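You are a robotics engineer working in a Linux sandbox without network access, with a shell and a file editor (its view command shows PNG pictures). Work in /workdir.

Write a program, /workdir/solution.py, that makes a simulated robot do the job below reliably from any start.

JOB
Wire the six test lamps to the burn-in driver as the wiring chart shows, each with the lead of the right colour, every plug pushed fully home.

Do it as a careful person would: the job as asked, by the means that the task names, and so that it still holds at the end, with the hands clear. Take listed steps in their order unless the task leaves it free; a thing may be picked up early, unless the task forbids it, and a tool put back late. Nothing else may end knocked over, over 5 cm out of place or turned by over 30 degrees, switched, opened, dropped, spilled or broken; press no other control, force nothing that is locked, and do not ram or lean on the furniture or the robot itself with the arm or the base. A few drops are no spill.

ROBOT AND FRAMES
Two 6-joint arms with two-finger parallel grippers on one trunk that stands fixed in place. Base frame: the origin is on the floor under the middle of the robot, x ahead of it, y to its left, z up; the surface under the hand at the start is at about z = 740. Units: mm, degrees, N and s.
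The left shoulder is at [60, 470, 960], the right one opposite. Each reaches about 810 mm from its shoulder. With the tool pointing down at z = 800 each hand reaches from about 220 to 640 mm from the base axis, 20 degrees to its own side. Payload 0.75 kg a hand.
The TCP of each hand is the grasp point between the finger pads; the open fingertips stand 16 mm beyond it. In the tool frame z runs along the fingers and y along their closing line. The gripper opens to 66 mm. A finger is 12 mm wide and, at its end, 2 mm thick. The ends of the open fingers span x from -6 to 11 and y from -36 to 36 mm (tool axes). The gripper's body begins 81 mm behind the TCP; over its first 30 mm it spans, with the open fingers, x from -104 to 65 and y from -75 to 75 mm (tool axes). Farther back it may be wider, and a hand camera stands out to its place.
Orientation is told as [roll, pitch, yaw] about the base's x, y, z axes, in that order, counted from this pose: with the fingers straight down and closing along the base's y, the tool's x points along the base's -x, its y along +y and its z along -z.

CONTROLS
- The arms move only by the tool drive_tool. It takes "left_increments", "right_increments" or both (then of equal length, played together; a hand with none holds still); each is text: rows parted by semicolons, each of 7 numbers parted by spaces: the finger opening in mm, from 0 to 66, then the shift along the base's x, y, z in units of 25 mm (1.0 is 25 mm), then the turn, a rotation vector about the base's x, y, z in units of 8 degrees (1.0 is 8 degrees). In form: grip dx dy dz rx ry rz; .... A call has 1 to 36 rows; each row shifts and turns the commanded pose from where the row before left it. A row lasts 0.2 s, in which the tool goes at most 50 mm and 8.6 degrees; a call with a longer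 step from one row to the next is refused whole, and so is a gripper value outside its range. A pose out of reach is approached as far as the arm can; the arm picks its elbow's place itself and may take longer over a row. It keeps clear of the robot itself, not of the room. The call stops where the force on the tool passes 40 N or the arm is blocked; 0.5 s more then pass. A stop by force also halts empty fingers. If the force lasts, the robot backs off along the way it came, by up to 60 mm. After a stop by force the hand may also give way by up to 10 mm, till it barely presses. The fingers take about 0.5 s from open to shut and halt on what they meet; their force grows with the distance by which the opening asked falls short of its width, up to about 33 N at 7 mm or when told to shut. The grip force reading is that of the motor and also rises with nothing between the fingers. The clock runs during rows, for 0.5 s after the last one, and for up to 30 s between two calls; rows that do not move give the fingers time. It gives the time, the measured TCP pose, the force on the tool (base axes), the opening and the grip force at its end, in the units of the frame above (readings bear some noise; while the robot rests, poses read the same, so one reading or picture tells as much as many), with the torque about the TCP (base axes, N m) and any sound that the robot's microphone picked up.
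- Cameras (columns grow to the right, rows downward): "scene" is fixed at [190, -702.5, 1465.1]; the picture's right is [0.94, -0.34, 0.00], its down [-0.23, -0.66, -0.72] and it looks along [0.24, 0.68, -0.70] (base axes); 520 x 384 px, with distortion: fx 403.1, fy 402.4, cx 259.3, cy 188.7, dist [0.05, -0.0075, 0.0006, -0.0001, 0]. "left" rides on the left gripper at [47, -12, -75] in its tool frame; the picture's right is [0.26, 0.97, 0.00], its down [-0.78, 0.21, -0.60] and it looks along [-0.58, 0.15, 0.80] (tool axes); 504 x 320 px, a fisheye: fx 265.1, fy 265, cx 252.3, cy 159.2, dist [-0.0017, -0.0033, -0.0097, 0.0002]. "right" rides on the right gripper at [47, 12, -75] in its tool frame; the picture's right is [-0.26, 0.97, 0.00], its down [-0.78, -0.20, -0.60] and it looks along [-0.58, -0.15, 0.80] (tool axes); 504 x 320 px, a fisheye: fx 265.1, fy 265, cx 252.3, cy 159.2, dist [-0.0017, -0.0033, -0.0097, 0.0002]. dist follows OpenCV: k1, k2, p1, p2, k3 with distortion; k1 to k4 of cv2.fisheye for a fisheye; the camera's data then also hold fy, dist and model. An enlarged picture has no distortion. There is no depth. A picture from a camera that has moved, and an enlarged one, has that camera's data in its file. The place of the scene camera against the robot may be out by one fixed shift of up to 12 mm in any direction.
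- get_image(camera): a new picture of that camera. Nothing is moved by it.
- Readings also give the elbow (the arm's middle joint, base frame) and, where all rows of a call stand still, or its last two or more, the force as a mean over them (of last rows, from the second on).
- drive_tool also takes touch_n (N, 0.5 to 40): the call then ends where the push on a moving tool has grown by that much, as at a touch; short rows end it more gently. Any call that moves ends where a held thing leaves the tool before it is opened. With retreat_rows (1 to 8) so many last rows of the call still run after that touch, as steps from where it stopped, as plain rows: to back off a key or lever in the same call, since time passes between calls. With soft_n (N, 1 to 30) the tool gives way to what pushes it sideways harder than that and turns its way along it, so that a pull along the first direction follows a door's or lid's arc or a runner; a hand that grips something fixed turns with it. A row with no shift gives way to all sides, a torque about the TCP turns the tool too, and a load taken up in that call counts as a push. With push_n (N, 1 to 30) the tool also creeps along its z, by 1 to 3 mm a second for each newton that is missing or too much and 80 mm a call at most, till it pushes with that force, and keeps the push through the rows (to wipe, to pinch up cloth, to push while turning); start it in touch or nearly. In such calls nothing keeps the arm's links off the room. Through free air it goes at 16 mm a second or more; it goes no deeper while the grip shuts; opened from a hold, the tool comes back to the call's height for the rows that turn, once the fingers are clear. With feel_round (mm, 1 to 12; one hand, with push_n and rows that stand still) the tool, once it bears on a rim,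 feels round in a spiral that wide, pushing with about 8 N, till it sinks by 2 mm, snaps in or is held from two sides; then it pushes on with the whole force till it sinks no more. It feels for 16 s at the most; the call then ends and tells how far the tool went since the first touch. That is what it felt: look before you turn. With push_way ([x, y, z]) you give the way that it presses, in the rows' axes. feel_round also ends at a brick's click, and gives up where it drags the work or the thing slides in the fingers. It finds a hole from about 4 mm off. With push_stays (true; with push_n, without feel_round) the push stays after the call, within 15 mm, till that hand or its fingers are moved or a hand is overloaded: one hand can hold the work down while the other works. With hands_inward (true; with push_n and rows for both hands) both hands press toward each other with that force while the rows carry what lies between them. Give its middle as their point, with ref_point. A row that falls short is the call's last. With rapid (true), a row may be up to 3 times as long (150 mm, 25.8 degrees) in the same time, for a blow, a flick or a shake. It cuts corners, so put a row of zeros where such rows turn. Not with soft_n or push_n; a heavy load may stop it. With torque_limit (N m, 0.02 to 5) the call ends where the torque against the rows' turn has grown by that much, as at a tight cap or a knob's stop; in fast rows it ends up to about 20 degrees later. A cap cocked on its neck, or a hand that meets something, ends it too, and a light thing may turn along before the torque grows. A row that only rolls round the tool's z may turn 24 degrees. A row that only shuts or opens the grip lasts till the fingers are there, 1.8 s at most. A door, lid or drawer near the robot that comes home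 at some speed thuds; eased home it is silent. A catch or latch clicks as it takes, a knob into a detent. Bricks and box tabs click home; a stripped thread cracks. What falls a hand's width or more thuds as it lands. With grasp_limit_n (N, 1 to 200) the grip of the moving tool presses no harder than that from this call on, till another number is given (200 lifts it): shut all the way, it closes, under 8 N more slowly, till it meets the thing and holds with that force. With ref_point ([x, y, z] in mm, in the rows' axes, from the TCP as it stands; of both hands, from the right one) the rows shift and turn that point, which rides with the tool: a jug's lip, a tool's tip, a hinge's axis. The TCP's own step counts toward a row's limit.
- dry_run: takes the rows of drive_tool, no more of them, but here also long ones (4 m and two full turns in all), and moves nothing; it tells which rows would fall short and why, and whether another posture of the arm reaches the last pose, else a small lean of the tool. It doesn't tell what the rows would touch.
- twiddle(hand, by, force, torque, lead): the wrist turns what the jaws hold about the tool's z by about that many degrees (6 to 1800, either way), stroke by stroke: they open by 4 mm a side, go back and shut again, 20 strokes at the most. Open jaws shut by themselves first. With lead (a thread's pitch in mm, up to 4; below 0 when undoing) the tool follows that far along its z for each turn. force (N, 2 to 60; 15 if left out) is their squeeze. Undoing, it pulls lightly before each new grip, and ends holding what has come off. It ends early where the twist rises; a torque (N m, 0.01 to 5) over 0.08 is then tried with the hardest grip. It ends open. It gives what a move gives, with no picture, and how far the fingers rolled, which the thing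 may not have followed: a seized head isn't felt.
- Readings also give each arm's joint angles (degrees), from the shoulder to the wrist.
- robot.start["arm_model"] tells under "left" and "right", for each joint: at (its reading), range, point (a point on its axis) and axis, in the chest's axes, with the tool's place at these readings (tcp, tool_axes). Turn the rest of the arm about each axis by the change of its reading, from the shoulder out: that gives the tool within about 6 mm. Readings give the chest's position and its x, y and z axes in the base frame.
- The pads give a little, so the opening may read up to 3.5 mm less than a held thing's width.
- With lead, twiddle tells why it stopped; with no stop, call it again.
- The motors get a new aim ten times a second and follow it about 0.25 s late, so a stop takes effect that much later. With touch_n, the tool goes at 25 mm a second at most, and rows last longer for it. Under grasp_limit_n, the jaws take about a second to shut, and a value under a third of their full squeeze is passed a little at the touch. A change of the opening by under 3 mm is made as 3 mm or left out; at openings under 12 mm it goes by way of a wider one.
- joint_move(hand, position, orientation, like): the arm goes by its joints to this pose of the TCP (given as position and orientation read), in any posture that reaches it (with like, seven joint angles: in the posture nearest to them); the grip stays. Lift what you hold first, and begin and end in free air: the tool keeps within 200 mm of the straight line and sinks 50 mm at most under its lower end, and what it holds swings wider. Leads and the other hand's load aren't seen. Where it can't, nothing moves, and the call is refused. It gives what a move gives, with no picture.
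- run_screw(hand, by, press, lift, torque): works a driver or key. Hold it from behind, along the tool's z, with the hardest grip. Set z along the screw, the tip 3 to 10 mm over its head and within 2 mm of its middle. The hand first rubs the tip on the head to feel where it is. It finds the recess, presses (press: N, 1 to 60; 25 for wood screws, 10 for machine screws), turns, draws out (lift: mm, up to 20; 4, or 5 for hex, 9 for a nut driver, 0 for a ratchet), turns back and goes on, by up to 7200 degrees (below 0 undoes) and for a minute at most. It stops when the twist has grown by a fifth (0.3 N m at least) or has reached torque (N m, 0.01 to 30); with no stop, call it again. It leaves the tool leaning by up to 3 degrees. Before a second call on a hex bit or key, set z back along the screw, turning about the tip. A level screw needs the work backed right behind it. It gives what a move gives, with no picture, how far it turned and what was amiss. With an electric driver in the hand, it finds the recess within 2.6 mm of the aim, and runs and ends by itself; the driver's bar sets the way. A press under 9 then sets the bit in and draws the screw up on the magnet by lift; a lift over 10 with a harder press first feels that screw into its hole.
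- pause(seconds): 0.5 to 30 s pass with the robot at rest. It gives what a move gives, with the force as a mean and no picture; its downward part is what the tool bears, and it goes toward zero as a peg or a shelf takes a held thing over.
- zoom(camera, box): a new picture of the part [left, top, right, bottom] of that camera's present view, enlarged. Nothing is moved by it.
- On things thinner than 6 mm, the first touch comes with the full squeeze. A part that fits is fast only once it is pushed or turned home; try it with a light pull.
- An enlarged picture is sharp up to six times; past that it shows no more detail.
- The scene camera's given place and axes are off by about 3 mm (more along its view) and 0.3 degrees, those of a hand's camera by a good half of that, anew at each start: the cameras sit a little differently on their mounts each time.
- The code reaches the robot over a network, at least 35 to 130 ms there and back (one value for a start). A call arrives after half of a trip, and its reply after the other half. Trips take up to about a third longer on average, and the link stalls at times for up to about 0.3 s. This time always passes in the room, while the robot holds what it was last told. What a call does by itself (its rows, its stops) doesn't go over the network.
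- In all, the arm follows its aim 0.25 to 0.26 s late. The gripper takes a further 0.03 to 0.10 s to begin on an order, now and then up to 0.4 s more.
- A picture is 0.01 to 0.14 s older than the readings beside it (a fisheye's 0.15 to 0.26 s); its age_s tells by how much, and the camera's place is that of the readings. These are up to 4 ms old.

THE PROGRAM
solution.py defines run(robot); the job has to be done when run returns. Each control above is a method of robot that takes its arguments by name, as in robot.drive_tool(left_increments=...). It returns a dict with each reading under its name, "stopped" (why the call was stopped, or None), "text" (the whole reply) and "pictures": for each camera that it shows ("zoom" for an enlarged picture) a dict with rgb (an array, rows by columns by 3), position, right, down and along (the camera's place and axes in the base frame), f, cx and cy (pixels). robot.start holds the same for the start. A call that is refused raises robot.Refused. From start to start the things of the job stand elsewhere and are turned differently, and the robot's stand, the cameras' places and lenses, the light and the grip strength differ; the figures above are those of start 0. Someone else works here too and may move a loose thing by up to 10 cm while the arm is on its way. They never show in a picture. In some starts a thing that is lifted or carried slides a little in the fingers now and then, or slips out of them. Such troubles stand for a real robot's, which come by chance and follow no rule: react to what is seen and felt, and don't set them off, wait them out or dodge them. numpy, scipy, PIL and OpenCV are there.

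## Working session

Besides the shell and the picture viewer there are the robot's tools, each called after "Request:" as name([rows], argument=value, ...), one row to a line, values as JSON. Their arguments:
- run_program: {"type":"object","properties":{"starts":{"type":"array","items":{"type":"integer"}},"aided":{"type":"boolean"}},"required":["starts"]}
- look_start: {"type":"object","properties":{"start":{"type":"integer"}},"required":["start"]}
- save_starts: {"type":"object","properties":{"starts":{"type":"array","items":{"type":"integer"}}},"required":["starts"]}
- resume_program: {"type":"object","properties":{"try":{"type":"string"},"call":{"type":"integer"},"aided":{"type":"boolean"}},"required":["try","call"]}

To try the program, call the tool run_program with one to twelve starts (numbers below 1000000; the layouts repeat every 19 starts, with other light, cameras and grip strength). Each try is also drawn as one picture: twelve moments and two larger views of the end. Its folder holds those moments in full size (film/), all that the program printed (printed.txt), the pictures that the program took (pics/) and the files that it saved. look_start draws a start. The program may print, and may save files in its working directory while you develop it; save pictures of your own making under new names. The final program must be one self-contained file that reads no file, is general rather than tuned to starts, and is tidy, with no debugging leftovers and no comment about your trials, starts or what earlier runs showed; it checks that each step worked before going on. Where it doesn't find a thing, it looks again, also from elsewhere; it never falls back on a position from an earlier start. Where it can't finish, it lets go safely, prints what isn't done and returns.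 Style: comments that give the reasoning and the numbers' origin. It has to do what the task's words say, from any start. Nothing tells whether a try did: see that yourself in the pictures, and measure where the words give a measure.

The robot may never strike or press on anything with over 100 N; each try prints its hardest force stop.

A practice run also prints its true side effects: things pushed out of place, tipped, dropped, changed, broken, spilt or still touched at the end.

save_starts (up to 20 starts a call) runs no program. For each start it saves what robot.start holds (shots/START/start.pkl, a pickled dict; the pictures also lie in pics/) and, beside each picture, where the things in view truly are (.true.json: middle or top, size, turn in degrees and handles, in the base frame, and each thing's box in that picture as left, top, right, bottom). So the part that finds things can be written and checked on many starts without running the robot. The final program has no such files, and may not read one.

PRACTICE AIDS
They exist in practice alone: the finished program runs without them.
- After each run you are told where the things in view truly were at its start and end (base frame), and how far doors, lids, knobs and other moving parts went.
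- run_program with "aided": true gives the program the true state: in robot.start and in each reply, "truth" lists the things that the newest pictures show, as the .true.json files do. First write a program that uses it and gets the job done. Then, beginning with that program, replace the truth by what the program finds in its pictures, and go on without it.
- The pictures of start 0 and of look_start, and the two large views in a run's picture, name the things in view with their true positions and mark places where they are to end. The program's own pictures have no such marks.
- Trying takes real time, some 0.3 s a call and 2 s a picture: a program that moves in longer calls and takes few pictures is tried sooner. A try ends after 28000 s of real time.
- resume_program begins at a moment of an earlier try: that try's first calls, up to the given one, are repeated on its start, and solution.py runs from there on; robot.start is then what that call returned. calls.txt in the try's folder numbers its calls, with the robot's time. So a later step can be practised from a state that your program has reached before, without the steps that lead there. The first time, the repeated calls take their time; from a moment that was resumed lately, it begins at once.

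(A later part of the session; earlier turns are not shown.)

```bash
cd /workdir && cat src/p1_base.py src/p2_arm.py
```

```text
"""Wire six test lamps to the burn-in driver as the wiring chart shows.

1. Each hand looks along the row of sockets. The labels over the holes give the sockets'
   places and, in the same fit, how far each arm truly is from its readings.
2. The chart is read: which outlet and which lamp belong to each colour.
3. Plug by plug: find it, take it by its sides, measure how it lies in the fingers, set its
   pin into the hole, and push while twisting a little until it is heard to snap home.

Units are mm, degrees and N. Places are in the base frame unless said otherwise.
"""
import collections
import contextlib
import functools
import itertools

import cv2
import numpy as np
from scipy.optimize import least_squares, linear_sum_assignment
from scipy.spatial.transform import Rotation

X, Y, Z = np.eye(3)
TOOL_DOWN = np.diag([-1.0, 1.0, -1.0])  # the tool's axes at orientation [0, 0, 0]
TABLE = 740.0                           # from the task
FINGERTIP = 16.0                        # beyond the TCP, from the task

# Sizes of the parts, measured in enlarged pictures.
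SOCKET_HEIGHT = 45.0    # the holes over the table
LABEL_HEIGHT = 26.0     # the middle of a label's drawing below, over its hole
GLYPH_CELL = 1.5        # one character of that drawing, on the lamps and the driver
# A finger as two convex parts, blade and root (tool axes, y from its inner face).
FINGER_TIP = [(8, 0, 16), (-3, 0, 16), (8, 2, 16)]
FINGER_WAIST = [(20, 0, -26), (20, 19, -26), (-13, 0, -26)]
FINGER_PARTS = (np.array(FINGER_TIP + FINGER_WAIST),
                np.array(FINGER_WAIST + [(28, 3, -36), (28, 27, -36), (36, 60, -50),
                                         (20, 60, -75), (20, 3, -72), (-20, 0, -62)]))
GLYPH_ROWS = {
    @ART@}


def parse_glyphs():
    """The drawings as ink shares from 0 to 1, with a blank column on each side."""
    glyphs = {}
    for names, text in GLYPH_ROWS.items():
        for name, rows in zip(names, zip(*(line.split() for line in text.strip().splitlines()))):
            glyphs[name] = np.float32([[".-+*#".index(c) / 4 for c in f".{row}."] for row in rows])
    return glyphs


GLYPHS = parse_glyphs()
OUTLETS, LAMPS = GLYPH_ROWS


class Setback(Exception):
    """A step did not work; the caller may try it another way."""


# ---------------------------------------------------------------- geometry and pictures

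def unit(v):
    return v / np.linalg.norm(v, axis=-1, keepdims=True)


def turn(vector):
    """Rotation matrix of a rotation vector in degrees."""
    return Rotation.from_rotvec(vector, degrees=True).as_matrix()


def turn_between(before, after):
    return Rotation.from_matrix(after @ before.T).as_rotvec(degrees=True)


def hand_axes(pitch=0.0, roll=0.0, heading=0.0):
    """Tool axes: fingers swung forward by pitch, then rolled about the heading."""
    return turn(heading * Z) @ turn(roll * X) @ turn(-pitch * Y) @ TOOL_DOWN


def direction(heading):
    return np.array([np.cos(np.radians(heading)), np.sin(np.radians(heading)), 0.0])


def wrap(angle):
    return (angle + 180.0) % 360.0 - 180.0


def disc(size):
    return cv2.getStructuringElement(cv2.MORPH_ELLIPSE, (size, size))


def peak(scores):
    """Best score, and its place (column, row) from the map's middle, between pixels."""
    _, best, _, (u, v) = cv2.minMaxLoc(scores[1:-1, 1:-1])
    lines = scores[v + 1, u:u + 3], scores[v:v + 3, u + 1]
    fine = [0.5 * (a - c) / min(a + c - 2 * b, -1e-6) for a, b, c in lines]
    return best, np.array([u, v]) + np.clip(fine, -1, 1) + 1.5 - np.array(scores.shape[::-1]) / 2


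def correlate(image, template):
    """Normalised correlation; a faint chequer keeps blank areas from matching."""
    chequer = (np.indices(image.shape).sum(axis=0) % 2 * 6).astype(np.float32)
    return cv2.matchTemplate(image + chequer, template, cv2.TM_CCOEFF_NORMED)


class Picture:
    """A hand camera's picture, with the camera's true place as far as it is known."""

    def __init__(self, arm, data):
        self.arm, self.joints, self.opening = arm, arm.read_joints, arm.opening
        self.rgb = np.asarray(data["rgb"], np.float32)
        self.grey = self.rgb.mean(axis=2)
        self.focal = np.array([data["f"], data.get("fy", data["f"])])
        self.centre = np.array([data["cx"], data["cy"]])
        self.fisheye = data["dist"] if data.get("model") == "fisheye" else None
        axes = Rotation.from_matrix(np.array([data[k] for k in ("right", "down", "along")]).T)
        tcp, tool = arm.forward(self.joints)
        self.mount = (np.array(data["position"]) - tcp) @ tool
        self.mount_axes = tool.T @ axes.as_matrix()
        self.place()

    def place(self):
        self.position, self.axes = self.arm.camera_pose(
            self.joints, self.mount, self.mount_axes, self.arm.errors)

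    def project(self, points):
        local = (points - self.position) @ self.axes
        side, depth = local[..., :2], local[..., 2:]
        if self.fisheye is None:
            return side / np.maximum(depth, 1.0) * self.focal + self.centre
        radius = np.linalg.norm(side, axis=-1, keepdims=True) + 1e-9
        angle = np.arctan2(radius, depth)
        bent = angle * np.polyval([*self.fisheye[3::-1], 1.0], np.minimum(angle, 1.2) ** 2)
        return side / radius * bent * self.focal + self.centre

    def shows(self, points, margin=0):
        pixels = self.project(points)
        size = np.array(self.grey.shape[::-1])
        return np.all((pixels >= margin) & (pixels <= size - 1 - margin), axis=-1)

    def sample(self, image, points):
        """What the image (rgb, grey or a mask of the same size) shows at a grid of points."""
        pixels = self.project(points).astype(np.float32)
        return cv2.remap(image, pixels, None, cv2.INTER_LINEAR, borderMode=cv2.BORDER_REPLICATE)

    def finger_mask(self, margin, shift=0.0, sides=(-1, 1)):
        """Where the fingers are in the picture, widened by margin (mm at the fingertips)."""
        mask = np.zeros(self.grey.shape, np.uint8)
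        for side, part in itertools.product(sides, FINGER_PARTS):
            corners = (part + self.opening / 2 * Y) * [1, side, 1] + shift * Y
            places = self.position + (corners - self.mount) @ self.mount_axes @ self.axes.T
            cv2.fillConvexPoly(mask, cv2.convexHull(np.int32(self.project(places))), 1)
        size = 2 * int(margin * self.focal[0] / 95) + 1  # the tips are 95 mm from the camera
        return cv2.dilate(mask, disc(size))

    def clear(self, points):
        """Which points of a grid are in the picture and not behind a finger."""
        return self.shows(points, 2) & (self.sample(self.finger_mask(2.0), points) == 0)


def plane_grid(middle, right, down, columns, rows):
    """Points of a plane round its middle; right and down are the steps of one pixel."""
    u = np.arange(columns) - (columns - 1) / 2
    v = np.arange(rows) - (rows - 1) / 2
    return middle + u[None, :, None] * right + v[:, None, None] * down


# ---------------------------------------------------------------- the arms

class Arm:
    """One arm, steered joint by joint, because sag, friction and reading errors sit there."""

    JOINTS = [0, 1, 3, 4, 5, 6]  # the third of the seven readings is no joint
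    # Measured on the arms, shoulder to wrist: how far a moving joint trails its command
    # (degrees), how far weight pulls it down (degrees per N m), its stiffness (N m per degree).
    LAG = np.array([0.17, 1.17, 0.47, 0.15, 0.2, 0.17])
    SAG = np.array([0.0, 0.125, 0.06, 0.5, 0.5, 0.0])
    STIFFNESS = np.array([2.8, 2.4, 7.0, 1.0, 1.4, 0.5])
    # Likely size of what the readings miss: six joint zeros, the give of two wrist joints
    # (degrees per N m), the camera's shift (mm) and turn (degrees) on its mount.
    ERROR_SIZES = np.array([0.6] * 3 + [2.5] * 3 + [0.2] * 2 + [1.2] * 3 + [0.2] * 3)

    def __init__(self, robot, hand):
        self.robot, self.hand, self.other = robot, hand, None
        self.side = 1.0 if hand == "left" else -1.0
        model = robot.start["arm_model"][hand]
        chest, chest_axes = (np.array(robot.start[f"chest {k}"]) for k in ("position", "axes"))
        self.zero = np.array(model["at"])[self.JOINTS]
        self.limits = np.array(model["range"])[self.JOINTS].T
        self.pivots = chest + np.array(model["point"])[self.JOINTS] @ chest_axes
        self.hinges = unit(np.array(model["axis"])[self.JOINTS] @ chest_axes)
        self.zero_tcp = chest + np.array(model["tcp"]) @ chest_axes
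        self.zero_axes = Rotation.from_matrix((model["tool_axes"] @ chest_axes).T).as_matrix()
        self.errors = np.zeros(len(self.ERROR_SIZES))
        self.lag = self.LAG.copy()  # refined in use
        self.going = np.ones(6)     # the way each joint last went
        self.grip, self.snapped = 66.0, False
        self.note(robot.start)
        self.guess_command()
        self.lens = Picture(self, robot.start["pictures"][hand])

    def chain(self, joints):
        """TCP, tool axes, and each joint's axis and pivot; joints may be a stack."""
        steps = turn(((joints - self.zero)[..., None] * self.hinges).reshape(-1, 3))
        steps = np.moveaxis(steps.reshape(*joints.shape, 3, 3), -3, 0)
        axes, shift = np.broadcast_to(np.eye(3), steps[0].shape), 0.0
        hinges, pivots = [], []
        for hinge, pivot, step in zip(self.hinges, self.pivots, steps):
            hinges.append(axes @ hinge)
            pivots.append(axes @ pivot + shift)
            axes = axes @ step
            shift = pivots[-1] - axes @ pivot
        tcp = axes @ self.zero_tcp + shift
        return tcp, axes @ self.zero_axes, np.array(hinges), np.array(pivots)

    def forward(self, joints):
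        return self.chain(joints)[:2]

    def inverse(self, position, axes, near):
        """The joints nearest to near that give this pose, or None if it is out of reach."""
        joints, lever = np.array(near, float), 200.0  # a turn counts as the hand's length does
        for _ in range(40):
            tcp, tool, hinges, pivots = self.chain(joints)
            miss = np.r_[position - tcp, lever * np.radians(turn_between(tool, axes))]
            if np.abs(miss).max() < 0.005:
                return joints
            effect = np.c_[np.cross(hinges, tcp - pivots), lever * hinges]
            step = np.degrees(np.linalg.solve(effect @ effect.T + 0.01 * np.eye(6), effect @ miss))
            joints += step * min(1.0, 20.0 / np.abs(step).max())
        return None

    def weight(self, joints):
        """Each joint's torque (N m) from upper arm, forearm and hand as rough point masses."""
        tcp, tool, hinges, pivots = self.chain(joints)
        masses = ((2, (pivots[1] + pivots[2]) / 2, 1.5), (3, (pivots[2] + pivots[4]) / 2, 1.5),
                  (6, tcp - 100 * tool[..., 2], 1.0))
        torque = np.zeros(hinges.shape[:-1])
        for count, place, kg in masses:
            moment = np.cross(place - pivots[:count], -0.00981 * kg * Z)
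            torque[:count] += np.sum(hinges[:count] * moment, axis=-1)
        return torque.T

    def misreading(self, joints, errors):
        """True joint angles less the read ones."""
        return errors[:6] + np.r_[0, 0, 0, errors[6:8], 0] * self.weight(joints)

    def camera_pose(self, joints, mount, mount_axes, errors):
        tcp, tool = self.forward(joints + self.misreading(joints, errors))
        position = tcp + np.einsum("...ij,...j->...i", tool, mount + errors[8:11])
        return position, tool @ turn(errors[11:]) @ mount_axes

    @property
    def joints(self):
        return self.read_joints + self.misreading(self.read_joints, self.errors)

    @property
    def pose(self):
        return self.forward(self.joints)

    def note(self, reply):
        """Take in a reply. The pose is told more finely than the joints, so it refines them."""
        position, orientation, angles, self.opening = (
            reply[f"{self.hand}_{key}"]
            for key in ("position", "orientation", "joint angles", "gripper_width"))
        axes = Rotation.from_euler("xyz", orientation, degrees=True).as_matrix() @ TOOL_DOWN
        rough = np.array(angles, float)[self.JOINTS]
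        fine = self.inverse(np.array(position), axes, rough)
        self.read_joints = rough if fine is None or np.abs(fine - rough).max() > 5 else fine
        self.snapped |= "snap" in str(reply.get("heard", ""))

    def guess_command(self):
        """After a stop both arms go on from the command that holds them where they are."""
        self.command = self.forward(self.read_joints - self.SAG * self.weight(self.read_joints))
        self.free_moves = 0

    def strain(self, position, axes):
        """How awkward a pose is: 0 is easy, over 1 is to be avoided, inf is out of reach.

        Near full stretch (606 mm, shoulder to wrist) the joints' friction reads as 30 N and
        more and trips the force stop; with a straight wrist the forearm spins round.
        """
        toward = position - self.pivots[0]
        swing = -self.side * np.degrees(np.arctan2(toward[1], toward[0]))
        joints = self.inverse(position, axes, [swing, 35, 90, 0, 50, swing])
        if joints is None or np.any((joints < self.limits[0] + 5) | (joints > self.limits[1] - 5)):
            return np.inf
        pivots = self.chain(joints)[3]
        stretch = np.linalg.norm(pivots[4] - pivots[1])
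        terms = (stretch - 440) / 110, (40 - joints[4]) / 26, (abs(joints[3]) - 50) / 50
        return float(np.sum(np.maximum(terms, 0.0) ** 4))

    def aim(self, joints, torque=0.0):
        """The pose to command so that the arm comes to these true joints and gives that torque."""
        weight = self.weight(joints)
        lead = self.going * self.lag
        lead[1] *= 0.4 + weight[1] / 20  # the shoulder's friction grows with its load
        lead += torque / self.STIFFNESS - self.SAG * weight
        return self.forward(joints - self.misreading(joints, self.errors) + lead)

    def head(self, change):
        """Note which way the joints are about to go; one that hardly moves stays as it was."""
        self.going = np.where(np.abs(change) > 0.02, np.sign(change), self.going)

    def send(self, poses, still=0, **options):
        """Command these poses row by row, then stand still for so many rows."""
        rows = []
        for position, axes in poses:
            shift, twist = position - self.command[0], turn_between(self.command[1], axes)
            parts = int(max(np.linalg.norm(shift) / 48, np.linalg.norm(twist) / 8.3)) + 1
            rows += [np.r_[shift / 25, twist / 8] / parts] * parts
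            self.command = position, axes
        rows += [np.zeros(6)] * still
        for first in range(0, len(rows), 36):
            text = ";".join(" ".join(f"{v:.5f}" for v in (self.grip, *row))
                            for row in rows[first:first + 36])
            reply = self.robot.drive_tool(**{f"{self.hand}_increments": text}, **options)
            self.note(reply)
            if reply["stopped"] or "out of reach" in reply["text"]:
                for arm in self, self.other:
                    arm.note(reply)
                    arm.guess_command()
                raise Setback(f"the {self.hand} arm stopped: {reply['stopped'] or 'out of reach'}")

    def path(self, waypoints, step=35.0):
        """The joints along straight lines through true poses, step mm apart, closer at the end."""
        path, (position, axes) = [self.joints], self.pose
        for index, (goal, goal_axes) in enumerate(waypoints, 1):
            shift, twist = goal - position, turn_between(axes, goal_axes)
            rows = int(max(np.linalg.norm(shift) / step, np.linalg.norm(twist) / 6.0)) + 1
            shares = np.arange(1.0, rows + 1) / rows
            if index == len(waypoints):
                shares = np.r_[shares[:-1], 1 - 0.25 / rows, 1.0]
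            for share in shares:
                ahead = self.inverse(position + share * shift, turn(share * twist) @ axes, path[-1])
                if ahead is None or ahead[4] < 0 < path[-1][4]:  # the wrist must not flip over
                    raise Setback(f"the {self.hand} arm does not reach {np.round(goal)}")
                path.append(ahead)
            position, axes = goal, goal_axes

    def move(self, *waypoints, step=35.0, still=0, free=True):
        """Go through true poses, step mm a row; free means that nothing is touched."""
        path, poses = self.path(waypoints, step), []
        for before, ahead in itertools.pairwise(path):
            self.head(ahead - before)
            poses.append(self.aim(ahead))
        self.send(poses, still)
        if free:
            self.learn(path[-1])

    def learn(self, wanted):
        """Where a move through free air ended tells the lag, and the origin of the rows' steps."""
        self.free_moves += 1
        gain = max(1 / (self.free_moves + 0.5), 0.2)
        (position, axes), (implied, implied_axes) = self.command, self.aim(self.joints)
        self.command = (position + gain * np.clip(implied - position, -3, 3),
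                        turn(gain * np.clip(turn_between(axes, implied_axes), -1, 1)) @ axes)
        self.lag += 0.05 * self.going * np.clip(wanted - self.joints, -0.5, 0.5)

    def set_grip(self, opening, rows=3):
        self.grip = opening
        self.send([], rows)

    @property
    def rest(self):
        """High over the table in front of its own shoulder, out of the other arm's way."""
        return np.array([350.0, 390.0 * self.side, TABLE + 220]), hand_axes()

    def look(self):
        return Picture(self, self.robot.get_image(camera=self.hand)["pictures"][self.hand])

    def zoom(self, point, radius):
        """An enlarged picture of what lies within that radius of a point."""
        self.lens.joints = self.read_joints
        self.lens.place()
        size = np.array(self.lens.grey.shape[::-1])
        half = min(self.lens.focal[0] * radius / np.linalg.norm(point - self.lens.position), 150)
        middle = np.clip(self.lens.project(point), half, size - half)
        box = [int(v) for v in (*(middle - half), *(middle + half))]
        return Picture(self, self.robot.zoom(camera=self.hand, box=box)["pictures"]["zoom"])
```

```bash
cd /workdir && cat src/p3_rig.py src/p4_plug.py src/p5_outline.py
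```

```text
# ---------------------------------------------------------------- the row of sockets

def label_template(name, enlarge=1):
    """Lamp letters are light on dark, outlet numbers dark on light."""
    ink = cv2.resize(GLYPHS[name], None, fx=enlarge, fy=enlarge, interpolation=cv2.INTER_CUBIC)
    return ink if name in LAMPS else -ink


def spot_labels(picture):
    """Labels anywhere in a picture, as {name: place}; their size tells their distance."""
    best = {}
    for distance in 120.0 * 1.07 ** np.arange(17):
        middle = (picture.position[0] + distance) * X + (TABLE + SOCKET_HEIGHT + LABEL_HEIGHT) * Z
        grid = plane_grid(middle, -GLYPH_CELL * Y, -GLYPH_CELL * Z, 720, 90)
        face = picture.sample(picture.grey, grid)
        for name, ink in GLYPHS.items():
            _, score, _, (u, v) = cv2.minMaxLoc(correlate(face, label_template(name)))
            if score > best.get(name, (0.72,))[0]:
                best[name] = score, grid[v:v + ink.shape[0], u:u + ink.shape[1]].mean(axis=(0, 1))
    rays = {name: unit(place - picture.position) for name, (_, place) in best.items()}
    # Where two glyphs claim one spot the better one stays. The labels stand in one line, so
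    # the rays to them lie in one plane: take the plane that holds most.
    names = [a for a in best if not any(
        best[b][0] > best[a][0] and np.linalg.norm(rays[a] - rays[b]) < 0.03 for b in best)]
    planes = [unit(np.cross(rays[a], rays[b])) for a, b in itertools.combinations(names, 2)]
    lines = [[name for name in names if abs(rays[name] @ plane) < 0.02] for plane in planes]
    return {name: best[name][1] for name in max(lines, key=len, default=[])}


class Sockets:
    """The row of holes as one arm sees it, fitted together with that arm's errors.

    The holes are level and in one upright plane. Each arm has its own fit, so what is left of
    its errors is the same when it looks and when it reaches.
    """

    def __init__(self, arm):
        self.arm = arm
        self.distance, self.heading = None, 0.0  # of that plane, from the base
        self.table = TABLE
        self.along = {}      # each hole's place along the plane, to the left
        self.trust = {}      # how well its label was seen, in pictures from 150 mm away
        self.sightings = {}  # picture: {name: ray to its label, in the camera's axes}

    @property
    def axes(self):
        """Columns: into the holes, to the left, up."""
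        return turn(self.heading * Z)

    def point(self, gap, along, height):
        return self.axes @ [self.distance - gap, along, self.table + height]

    def hole(self, name):
        return self.point(0.0, self.along[name], SOCKET_HEIGHT)

    def gap(self, points):
        """How far points lie in front of the sockets' plane."""
        return self.distance - points @ self.axes[:, 0]

    def discover(self, picture):
        """Make a first fit from a picture that shows at least four labels in line."""
        found = spot_labels(picture)
        if len(found) >= 4:
            self.distance = np.median([place[0] for place in found.values()])
            self.sightings = {picture: {name: unit(place - picture.position) @ picture.axes
                                        for name, place in found.items()}}
            self.fit()

    def match(self, picture, reach, gap=0.0):
        """Sight the labels along the row, within reach (mm) of their height, 0.5 mm a pixel."""
        inward, left, _ = self.axes.T
        rows, columns = label_template(LAMPS[0], 3).shape
        middle = self.point(gap, picture.position @ left, SOCKET_HEIGHT + LABEL_HEIGHT)
        grid = plane_grid(middle, -0.5 * left, -0.5 * Z, 1800, rows + 4 * reach)
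        face, clear = picture.sample(picture.grey, grid), picture.clear(grid)
        scores = np.array([correlate(face, label_template(name, 3)) for name in GLYPHS])
        level = scores.max(axis=(0, 1))[3:-3]
        seen = {}
        while level.max() > 0.85:
            u = level.argmax()
            level[max(u - columns, 0):u + columns] = 0.0
            which = scores[:, :, u:u + 7].max(axis=(1, 2)).argmax()
            _, (right, down) = peak(scores[which, :, u:u + 7])
            top = round(2 * reach + down)
            place = grid[:, u + 3:u + 3 + columns].mean(axis=(0, 1)) - (right * left + down * Z) / 2
            ray = unit(place - picture.position)
            if ray @ inward > 0.4 and clear[top:top + rows, u + 5:u + 1 + columns].all():
                seen.setdefault(list(GLYPHS)[which], ray @ picture.axes)
        return seen

    def vote(self):
        """Put each label where most pictures read it, near ones counting more; drop the rest."""
        inward, left, _ = self.axes.T
        votes = []
        for picture, seen in self.sightings.items():
            for name, ray in seen.items():
                sight = picture.axes @ ray
                sight *= self.gap(picture.position) / (sight @ inward)
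                votes.append((name, (picture.position + sight) @ left, 150**2 / (sight @ sight)))
        tally = [(sum(w for other, y, w in votes if other == name and abs(y - spot) < 25),
                  name, spot) for name, spot, _ in votes]
        self.along, self.trust = {}, {}
        for weight, name, spot in sorted(tally, reverse=True):
            if name not in self.along and all(abs(y - spot) > 25 for y in self.along.values()):
                self.along[name], self.trust[name] = spot, weight
        agree = (abs(self.along.get(name, np.inf) - spot) < 25 for name, spot, _ in votes)
        self.sightings = {picture: {name: ray for name, ray in seen.items() if next(agree)}
                          for picture, seen in self.sightings.items()}

    def fit(self):
        """Least squares over all sightings; one that is over a pixel off counts less."""
        self.vote()
        names = list(self.along)
        rows = [(picture.joints, picture.mount, picture.mount_axes, names.index(name), ray)
                for picture, seen in self.sightings.items() for name, ray in seen.items()]
        if len(rows) < 4:
            raise Setback(f"the {self.arm.hand} camera lost the labels")
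        joints, mount, mount_axes, which, rays = map(np.array, zip(*rows))
        cuts = [3, 3 + len(names)]

        def misses(values):
            (distance, heading, table), along, errors = np.split(values, cuts)
            labels = distance * X + along[:, None] * Y + (table + SOCKET_HEIGHT + LABEL_HEIGHT) * Z
            eye, axes = self.arm.camera_pose(joints, mount, mount_axes, errors)
            expected = np.einsum("ni,nij->nj", labels[which] @ turn(heading * Z).T - eye, axes)
            pixels = (unit(expected) - rays) * self.arm.lens.focal[0]
            pixels /= (1 + np.sum(pixels ** 2, axis=1, keepdims=True)) ** 0.3
            unlikely = np.r_[errors / Arm.ERROR_SIZES, heading / 10, (table - TABLE) / 4]
            return np.r_[pixels.ravel(), 0.4 * unlikely]  # a sighting is good to 0.4 pixels

        start = np.r_[self.distance, self.heading, self.table, list(self.along.values()),
                      self.arm.errors]
        best = least_squares(misses, start, x_scale="jac", ftol=1e-4, max_nfev=40).x
        (self.distance, self.heading, self.table), along, self.arm.errors = np.split(best, cuts)
        self.along = dict(zip(names, along))
        for picture in self.sightings:
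            picture.place()

    def stand(self, gap, along, height, pitch, roll, heading):
        """A pose in front of the row; roll and heading count toward the arm's own side."""
        side = self.arm.side
        return (self.point(gap, along, height),
                hand_axes(pitch, -roll * side, self.heading + heading * side))

    def sight_from(self, pose):
        """Add a picture to the fit. The distance may still be off, and with it the labels' size."""
        self.arm.move(pose, still=1)
        picture = self.arm.look()
        gaps = (0, 14, -14, 28, -28) if len(self.sightings) < 4 else (0,)
        self.sightings[picture] = max((self.match(picture, 25, gap) for gap in gaps), key=len)
        self.fit()

    def survey(self):
        """Find the labels from high up, go along this arm's half of the row, then visit each."""
        arm, side = self.arm, self.arm.side
        self.distance = None
        for y, pitch, heading in (60, 35, 0), (180, 30, 15), (120, 20, -15), (120, 50, 0):
            arm.move((np.array([380.0, y * side, TABLE + 220]),
                      hand_axes(pitch, 0, heading * side)), still=1)
            self.discover(arm.look())
            if self.distance is not None:
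                break
        else:
            raise Setback(f"the {arm.hand} camera did not find the sockets")
        # The wrist's errors show only if it turns, so the hand leans another way at each stop.
        # Share of the way out, gap, height, pitch, roll and heading:
        for share, gap, *lean in ((0.0, 90, 150, 38, 0, 0), (0.0, 70, 120, 35, 10, -20),
                                  (0.0, 45, 110, 30, 25, 0), (0.25, 60, 120, 35, -10, 15),
                                  (0.5, 70, 125, 40, 20, 0), (0.7, 45, 120, 25, -15, -20),
                                  (0.85, 60, 125, 30, 10, 20)):
            far = max(side * y for y in self.along.values())
            pose = self.stand(gap, side * (35 + share * (far - 35)), *lean)
            if arm.strain(*pose) < 3:
                self.sight_from(pose)
        if sum(map(bool, self.sightings.values())) < 4:
            raise Setback(f"the {arm.hand} camera saw too few labels to go closer")
        for out in sorted((side * y for y in self.along.values() if side * y > -42), reverse=True):
            poses = [self.stand(50, side * out, 65, 15, roll, 0) for roll in (0, 8, 16, 24, 32)]
            self.sight_from(min(poses, key=lambda pose: max(arm.strain(*pose), 0.7)))
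        self.sightings = {picture: self.match(picture, 5) for picture in self.sightings}
        self.fit()
        TRACE("survey", self)


# ---------------------------------------------------------------- the chart

# The printed colours, as shares of the paper's red, green and blue.
PRINTED = {"red": (0.9, 0.3, 0.27), "yellow": (1.0, 0.85, 0.27), "blue": (0.3, 0.48, 0.85),
           "green": (0.3, 0.68, 0.4), "white": (1.0, 1.0, 1.0), "black": (0.26, 0.26, 0.28)}


def glyph_scores(patch, names):
    """How well each glyph, drawn three times as fine, fits a slightly larger patch of print.

    B, D, E and F share most of their ink, so the edges of the crossbars count as well.
    """
    def bars(ink):
        return cv2.Sobel(cv2.GaussianBlur(ink, (0, 0), 1.5), -1, 0, 1)[13:-13]

    seen = (patch.max() - patch) / (np.ptp(patch) + 1)
    scores = []
    for name in names:
        ink = cv2.resize(GLYPHS[name], None, fx=3, fy=3, interpolation=cv2.INTER_CUBIC)
        misfit = cv2.matchTemplate(bars(seen), bars(ink), cv2.TM_SQDIFF) / ink.size
        scores.append((correlate(255 * seen, ink) - 2 * misfit).max())
    return scores


def find_column(picture, names, middle, right, down):
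    """The places of six evenly spaced glyphs under one another on the card, or None."""
    rows, columns = GLYPHS[names[0]].shape
    smooth = cv2.GaussianBlur(picture.grey, (0, 0), 0.8)
    best, column = 0.7, None
    for cell in 1.15 * 1.07 ** np.arange(9):
        grid = plane_grid(middle, cell * right, cell * down, int(900 / cell), int(330 / cell))
        card = picture.sample(smooth, grid)
        scores = np.array([correlate(card, -GLYPHS[name]) for name in names])
        # The upright strip in which all six glyphs fit best; the words are in another type.
        first = max(cv2.dilate(scores.max(axis=1), np.ones((1, 15))).sum(axis=0).argmax() - 10, 0)
        strip, places = scores.max(axis=0)[:, first:first + 21], []
        for _ in names:
            _, weakest, _, (u, v) = cv2.minMaxLoc(strip)
            places.append(grid[v:v + rows, first + u:first + u + columns].mean(axis=(0, 1)))
            strip[max(v - rows + 3, 0):v + rows - 2] = 0.0
        places = np.array(sorted(places, key=lambda place: place @ down))
        steps = np.diff(places, axis=0)
        if weakest > best and np.abs(steps - steps.mean(axis=0)).max() < 4 * cell:
            best, column = weakest, places
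    return column


def read_column(picture, sockets, names):
    """The chart's outlet or lamp column as {colour: name}, or None if it is not plain to see."""
    inward, left, _ = sockets.axes.T
    down = -unit(Z + 0.47 * inward)  # the card stands behind the driver and leans by 25 degrees
    places = find_column(picture, names, sockets.point(-190, 0.0, 190), -left, down)
    if places is None:
        return None
    step = (places[-1] - places[0]) / (len(places) - 1)
    across = -left * np.linalg.norm(step)
    # A row is as high as 65 of the fine glyphs' pixels. Each name stands once in its column.
    scores = np.array([glyph_scores(picture.sample(
        picture.grey, plane_grid(place, across / 65, step / 65, 53, 68)), names)
        for place in places])
    glyphs = linear_sum_assignment(-scores)[1]
    loss = np.diag(scores[:, glyphs])[:, None] - scores[:, glyphs]
    least_loss_by_swapping = (loss + loss.T)[np.triu_indices(len(names), 1)].min()
    # A lead's drawn plug lies 1.15 rows from its glyph, toward the middle, with paper between.
    spots = places + np.array([1.15, 0.5])[:, None, None] * (-across if names == LAMPS else across)
    swatches, paper = picture.sample(cv2.GaussianBlur(picture.rgb, (0, 0), 1.5), spots)
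    unlike = np.linalg.norm((swatches / (paper + 1))[:, None] - list(PRINTED.values()), axis=2)
    rows, colours = linear_sum_assignment(unlike)
    TRACE("chart", names, least_loss_by_swapping, unlike[rows, colours].max(), swatches / paper)
    if least_loss_by_swapping < 0.05 or unlike[rows, colours].max() > 0.33:
        return None
    return {list(PRINTED)[colour]: names[glyph] for colour, glyph in zip(colours, glyphs)}


def read_chart(views):
    """{colour: (outlet, lamp)}. The fingers hide part of the card, so the hand pans over it."""
    columns = {OUTLETS: None, LAMPS: None}
    for sockets in views:
        arm = sockets.arm
        for heading in (0, 15, -15, -30, 30):
            arm.move((sockets.point(150, 60 * arm.side, 220),
                      hand_axes(38, 0, sockets.heading + heading)), still=1)
            tcp, tool = arm.pose
            picture = arm.zoom(tcp - 18 * tool[:, 0], 42)  # through the gap between the fingers
            for names in columns:
                columns[names] = columns[names] or read_column(picture, sockets, names)
            if all(columns.values()):
                return {c: (columns[OUTLETS][c], columns[LAMPS][c]) for c in PRINTED}
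        arm.move(arm.rest)
    raise Setback("the chart could not be read")


# ---------------------------------------------------------------- plugs in pictures

# A plug's own axes: x toward the pin, from the middle of the body's front face. The body is a
# square of 14 mm with bulging sides, and a tapered sleeve leads into the cable.
PIN, BODY, SLEEVE, HALF_WIDTH = 9.0, 26.0, 9.6, 7.0
CORNERS = np.vstack([np.array([(0, 6.8, -2.2), (0, 6.8, 2.2), (0, 5.6, 5.6)]) @ turn(90 * k * X)
                     for k in range(4)])
CIRCLE = np.array([turn(30 * k * X) @ Y for k in range(12)])
BODY_SHAPE = np.vstack([size * CORNERS - back * X for back, size in
                        ((0, 0.9), (1, 1.0), (BODY - 1, 1.0), (BODY, 0.9))])
SLEEVE_SHAPE = np.vstack([4.35 * CIRCLE - BODY * X, 2.9 * CIRCLE - (BODY + SLEEVE) * X])
CABLE_SHAPE = np.vstack([2 * CIRCLE - BODY * X, 2 * CIRCLE - (BODY + 25) * X])
PIN_SHAPE = np.vstack([2.5 * CIRCLE, 2.0 * CIRCLE + PIN * X])

# Each lead's red, green and blue over the mat's, which takes out the light and the colour cast.
COLOURS = {"red": (1.68, 0.53, 0.55), "yellow": (1.97, 1.26, 0.56), "blue": (0.66, 0.75, 1.43),
           "green": (0.66, 1.0, 0.68), "white": (1.98, 1.45, 1.62), "black": (0.53, 0.39, 0.44)}
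MAT, CABLE = 324, 440  # the mat's depth in front of the sockets and a cable's length, as pictured

# A loose plug: its body's middle, the pin's heading, and mm² of other things close round it.
Plug = collections.namedtuple("Plug", "colour middle heading clutter")


def tint(rgb):
    """Logs of red and blue over green, and of brightness, which counts a third: shade alters it."""
    red, green, blue = np.moveaxis(np.log(np.float32(rgb)), -1, 0)
    return np.stack([red - green, blue - green, 0.35 * green], axis=-1)


def sort_colours(rgb, on_mat):
    """Each pixel's index in COLOURS, or -1 for mat. In thin things and at edges the two blend."""
    filled = np.where(on_mat[..., None], rgb, np.median(rgb[on_mat], axis=0))
    mat = cv2.medianBlur(np.uint8(filled), 71)
    kinds = [(index if share > 0.5 else -1, 1 + share * (np.array(colour) - 1))
             for index, colour in enumerate(COLOURS.values()) for share in (0.3, 0.6, 1.0)]
    kinds += [(-1, light ** np.array([1.04, 1.0, 1.03])) for light in (1.0, 0.8, 0.6, 0.45)]
    indices, shades = zip(*kinds)
    known = tint(shades)
    nearness = tint((rgb + 8) / (mat + 8.0)) @ known.T - np.sum(known ** 2, axis=1) / 2
    return np.array(indices)[nearness.argmax(axis=-1)]


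class TableView:
    """Pictures laid onto the plane of the loose plugs' axes, 1 mm a pixel, sorted by colour."""

    def __init__(self, pictures, sockets):
        self.pictures, self.sockets = pictures, sockets
        inward, left, _ = sockets.axes.T
        along = [picture.position @ left for picture in pictures]
        middle = sockets.point(MAT / 2, np.mean(along), HALF_WIDTH)
        self.grid = plane_grid(middle, inward, left, MAT, int(np.ptp(along)) + 600)
        kind, steepest = np.full(self.grid.shape[:2], -1), 0.45
        for picture in pictures:  # each spot is taken from the one that looks down on it most
            steep = unit(picture.position - self.grid)[..., 2] * picture.clear(self.grid)
            if np.any(steep > steepest):
                rgb = picture.sample(cv2.GaussianBlur(picture.rgb, (0, 0), 0.7), self.grid)
                kind = np.where(steep > steepest, sort_colours(rgb, steep > 0.45), kind)
            steepest = np.maximum(steep, steepest)
        self.seen = steepest > 0.45
        kind[sockets.gap(self.grid) < 4] = -1  # the black lamps and the white driver
        self.maps = {colour: np.float32(kind == index) for index, colour in enumerate(COLOURS)}
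        self.things = sum(self.maps.values())

    def eye(self, place):
        """From where a place was seen."""
        return min((p.position for p in self.pictures), key=lambda eye: np.linalg.norm(eye - place))

    def sample(self, image, middle, heading, length, width):
        """A patch of a map, with its rows along a heading."""
        points = plane_grid(middle, *turn(heading * Z).T[:2], length, width)
        pixels = np.float32((points - self.grid[0, 0]) @ self.sockets.axes[:, :2])
        return cv2.remap(np.float32(image), pixels, None, cv2.INTER_LINEAR)

    def likeness(self, mask, middle, heading):
        """How well a plug near there, as it would look from the camera, fits the mask."""
        axes = turn(heading * Z)
        sight = (middle - self.eye(middle)) @ axes
        template = np.zeros((4 * 31, 4 * 69), np.float32)  # drawn four times as fine
        for shape, ink in (PIN_SHAPE, 0.2), (CABLE_SHAPE, 1), (SLEEVE_SHAPE, 1), (BODY_SHAPE, 1):
            flat = (shape + BODY / 2 * X - shape[:, 2:] * sight / sight[2])[:, :2]
            cv2.fillConvexPoly(template, cv2.convexHull(np.int32(4 * (flat + (34.5, 15.5)))), ink)
        template = cv2.resize(template, (69, 31), interpolation=cv2.INTER_AREA)
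        patch = self.sample(mask, middle, heading, 69 + 22, 31 + 8)
        score, shift = peak(correlate(255 * patch, template))
        return score, heading, middle + axes[:, :2] @ shift

    def plugs(self, colour):
        """The plugs of a colour that are wholly in view."""
        own = self.maps[colour]
        mask = self.things * cv2.morphologyEx(own, cv2.MORPH_CLOSE, disc(11))  # under a cable too
        thick = cv2.GaussianBlur(mask, (0, 0), 4.5)  # a body reaches 0.85 here, a cable 0.35
        found = []
        for _ in range(8):
            _, level, _, (u, v) = cv2.minMaxLoc(thick)
            if level < 0.6:
                break
            cv2.circle(thick, (u, v), 13, 0, -1)
            heading, middle = 0.0, self.grid[v, u]
            for turns in np.arange(-180, 180, 12), np.arange(-8, 9, 2):
                score, heading, middle = max(
                    (self.likeness(mask, middle, heading + by) for by in turns), key=lambda f: f[0])
            # A cable high above the mat looks thick too, but it does not narrow behind.
            body, behind = (self.sample(own, place, heading, 20, 14).mean()
                            for place in (middle, middle - 34 * direction(heading)))
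            if (score > 0.68 and body > max(0.5, behind + 0.25)
                    and self.sample(~self.seen, middle, heading, 52, 16).mean() < 0.03):
                found.append((score, middle, wrap(heading)))
        found.sort(key=lambda f: -f[0])
        return [Plug(colour, middle, heading, self.clutter(colour, middle, heading))
                for index, (_, middle, heading) in enumerate(found)
                if all(np.linalg.norm(middle - other) > 12 for _, other, _ in found[:index])]

    def clutter(self, colour, middle, heading):
        """What the fingers would enclose with a plug, or what its pin would lift."""
        things, own = (self.sample(mask, middle + 5 * direction(heading), heading, 42, 36)
                       for mask in (self.things, self.maps[colour]))
        things[7:-7] -= cv2.dilate(own, disc(5))[7:-7]  # the body, with its blurred edge
        things[12:-12, 27:] = 0.0                       # the pin
        return np.maximum(things, 0.0).sum()

    def cable(self, plug):
        """Follow a cable from its plug to past its middle: (place, heading) for every 4 mm."""
        maybe = self.things + ~self.seen  # it may go on under another cable, or behind a finger
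        line = cv2.GaussianBlur(0.75 * self.maps[plug.colour] + 0.25 * maybe, (0, 0), 1.5)
        place, heading, path = plug.middle - BODY / 2 * direction(plug.heading), plug.heading, []
        while 4 * len(path) < 0.6 * CABLE:
            score, heading = max(
                (self.sample(line, place - 7 * direction(way), way, 12, 1).mean()
                 - ((way - heading) / 70) ** 2, way) for way in heading + np.arange(-35, 36, 5))
            if score < 0.2:
                break
            place = place - 4 * direction(heading)
            path.append((place, heading))
        return path

    def lying_on(self, plug):
        """The colours that break the line of a plug's cable, and so lie on top of it."""
        colours = set()
        for place, heading in self.cable(plug):
            across = {colour: self.sample(mask, place, heading, 4, 7).sum(axis=0)
                      for colour, mask in self.maps.items()}
            colours |= {colour for colour, mask in self.maps.items()
                        if np.any((across[colour] > 2) & (across[plug.colour] < 0.5))
                        and self.sample(mask, place, heading, 17, 17).sum() > 40}
        return colours

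    def room(self, plug=None, path=()):
        """A map of the distance to the nearest thing, leaving out a plug and its cable."""
        bare = np.uint8(self.things == 0)
        ignored = [(place, 6) for place, _ in path]
        if plug:
            ignored += [(plug.middle + k * direction(plug.heading), 12) for k in (-8, 0, 8, 16)]
        for place, radius in ignored:
            pixel = (place - self.grid[0, 0]) @ self.sockets.axes[:, :2]
            cv2.circle(bare, np.int32(np.round(pixel)), radius, 1, -1)
        return cv2.distanceTransform(cv2.medianBlur(bare, 3), cv2.DIST_L2, 3)

    def free_spot(self, wanted):
        """A place near the wanted one with bare mat all round, to lay a plug on."""
        room = np.minimum(self.room(), 28) * (self.seen & (self.sockets.gap(self.grid) > 60))
        merit = room - 0.2 * np.linalg.norm(self.grid - wanted, axis=-1)
        return self.grid.reshape(-1, 3)[merit.argmax()]


def edge_map(image, faint):
    """Each edge's direction as cosine and sine of the doubled angle; all clear edges count 1."""
    smooth = cv2.GaussianBlur(image, (0, 0), 1.0)
    right, down = (np.atleast_3d(cv2.Sobel(smooth, -1, *order)) for order in ((1, 0), (0, 1)))
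    cosine, sine, strength = (part.sum(axis=2) for part in (
        right ** 2 - down ** 2, 2 * right * down, right ** 2 + down ** 2))
    return np.dstack([cosine, sine]) / (cv2.dilate(strength, np.ones((5, 5))) + faint)[..., None]


def fit_outline(picture, front, axes, tilts):
    """Fit a plug's outline to an enlarged picture, near a guessed pose and at its height.

    Gives the share of the outline that was found, the front face's place, and which of the
    tilts (pin up) suits the outline's shortening; a large tilt has to fit clearly better.
    """
    size, border = 168, 16
    shrink = size / picture.grey.shape[1]
    small = cv2.resize(picture.rgb, None, fx=shrink, fy=shrink, interpolation=cv2.INTER_AREA)
    edges = np.pad(edge_map(np.log(small + 20), 0.3), [(border, border)] * 2 + [(0, 0)])
    ahead, _, up = axes.T

    def likeness(middle, tilt):
        tilted = axes @ turn(-tilt * Y)
        drawing = np.zeros(picture.grey.shape, np.uint8)
        for shape in BODY_SHAPE, SLEEVE_SHAPE:
            pixels = picture.project(middle + (shape + BODY / 2 * X) @ tilted.T)
            cv2.fillConvexPoly(drawing, cv2.convexHull(np.int32(16 * pixels)), 255, shift=4)
        drawing = cv2.resize(drawing, small.shape[1::-1], interpolation=cv2.INTER_AREA)
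        outline = edge_map(np.float32(drawing), 1e5)
        scores = cv2.matchTemplate(edges, outline, cv2.TM_CCORR) / (np.sum(outline ** 2) + 1)
        score, shift = peak(scores)
        sight = middle - picture.position
        depth = sight @ picture.axes[:, 2]
        seen = sight + picture.axes[:, :2] @ (shift * depth / shrink / picture.focal)
        return score - abs(tilt) / 150, tilt, picture.position + seen * (sight @ up) / (seen @ up)

    starts = [front + (slid - BODY / 2) * ahead for slid in (-8, 0, 8)]
    for _ in range(3):
        score, tilt, middle = max((likeness(*pose) for pose in itertools.product(starts, tilts)),
                                  key=lambda fit: fit[0])
        starts = [middle]
    return score, middle + BODY / 2 * axes @ turn(-tilt * Y)[:, 0], tilt
```

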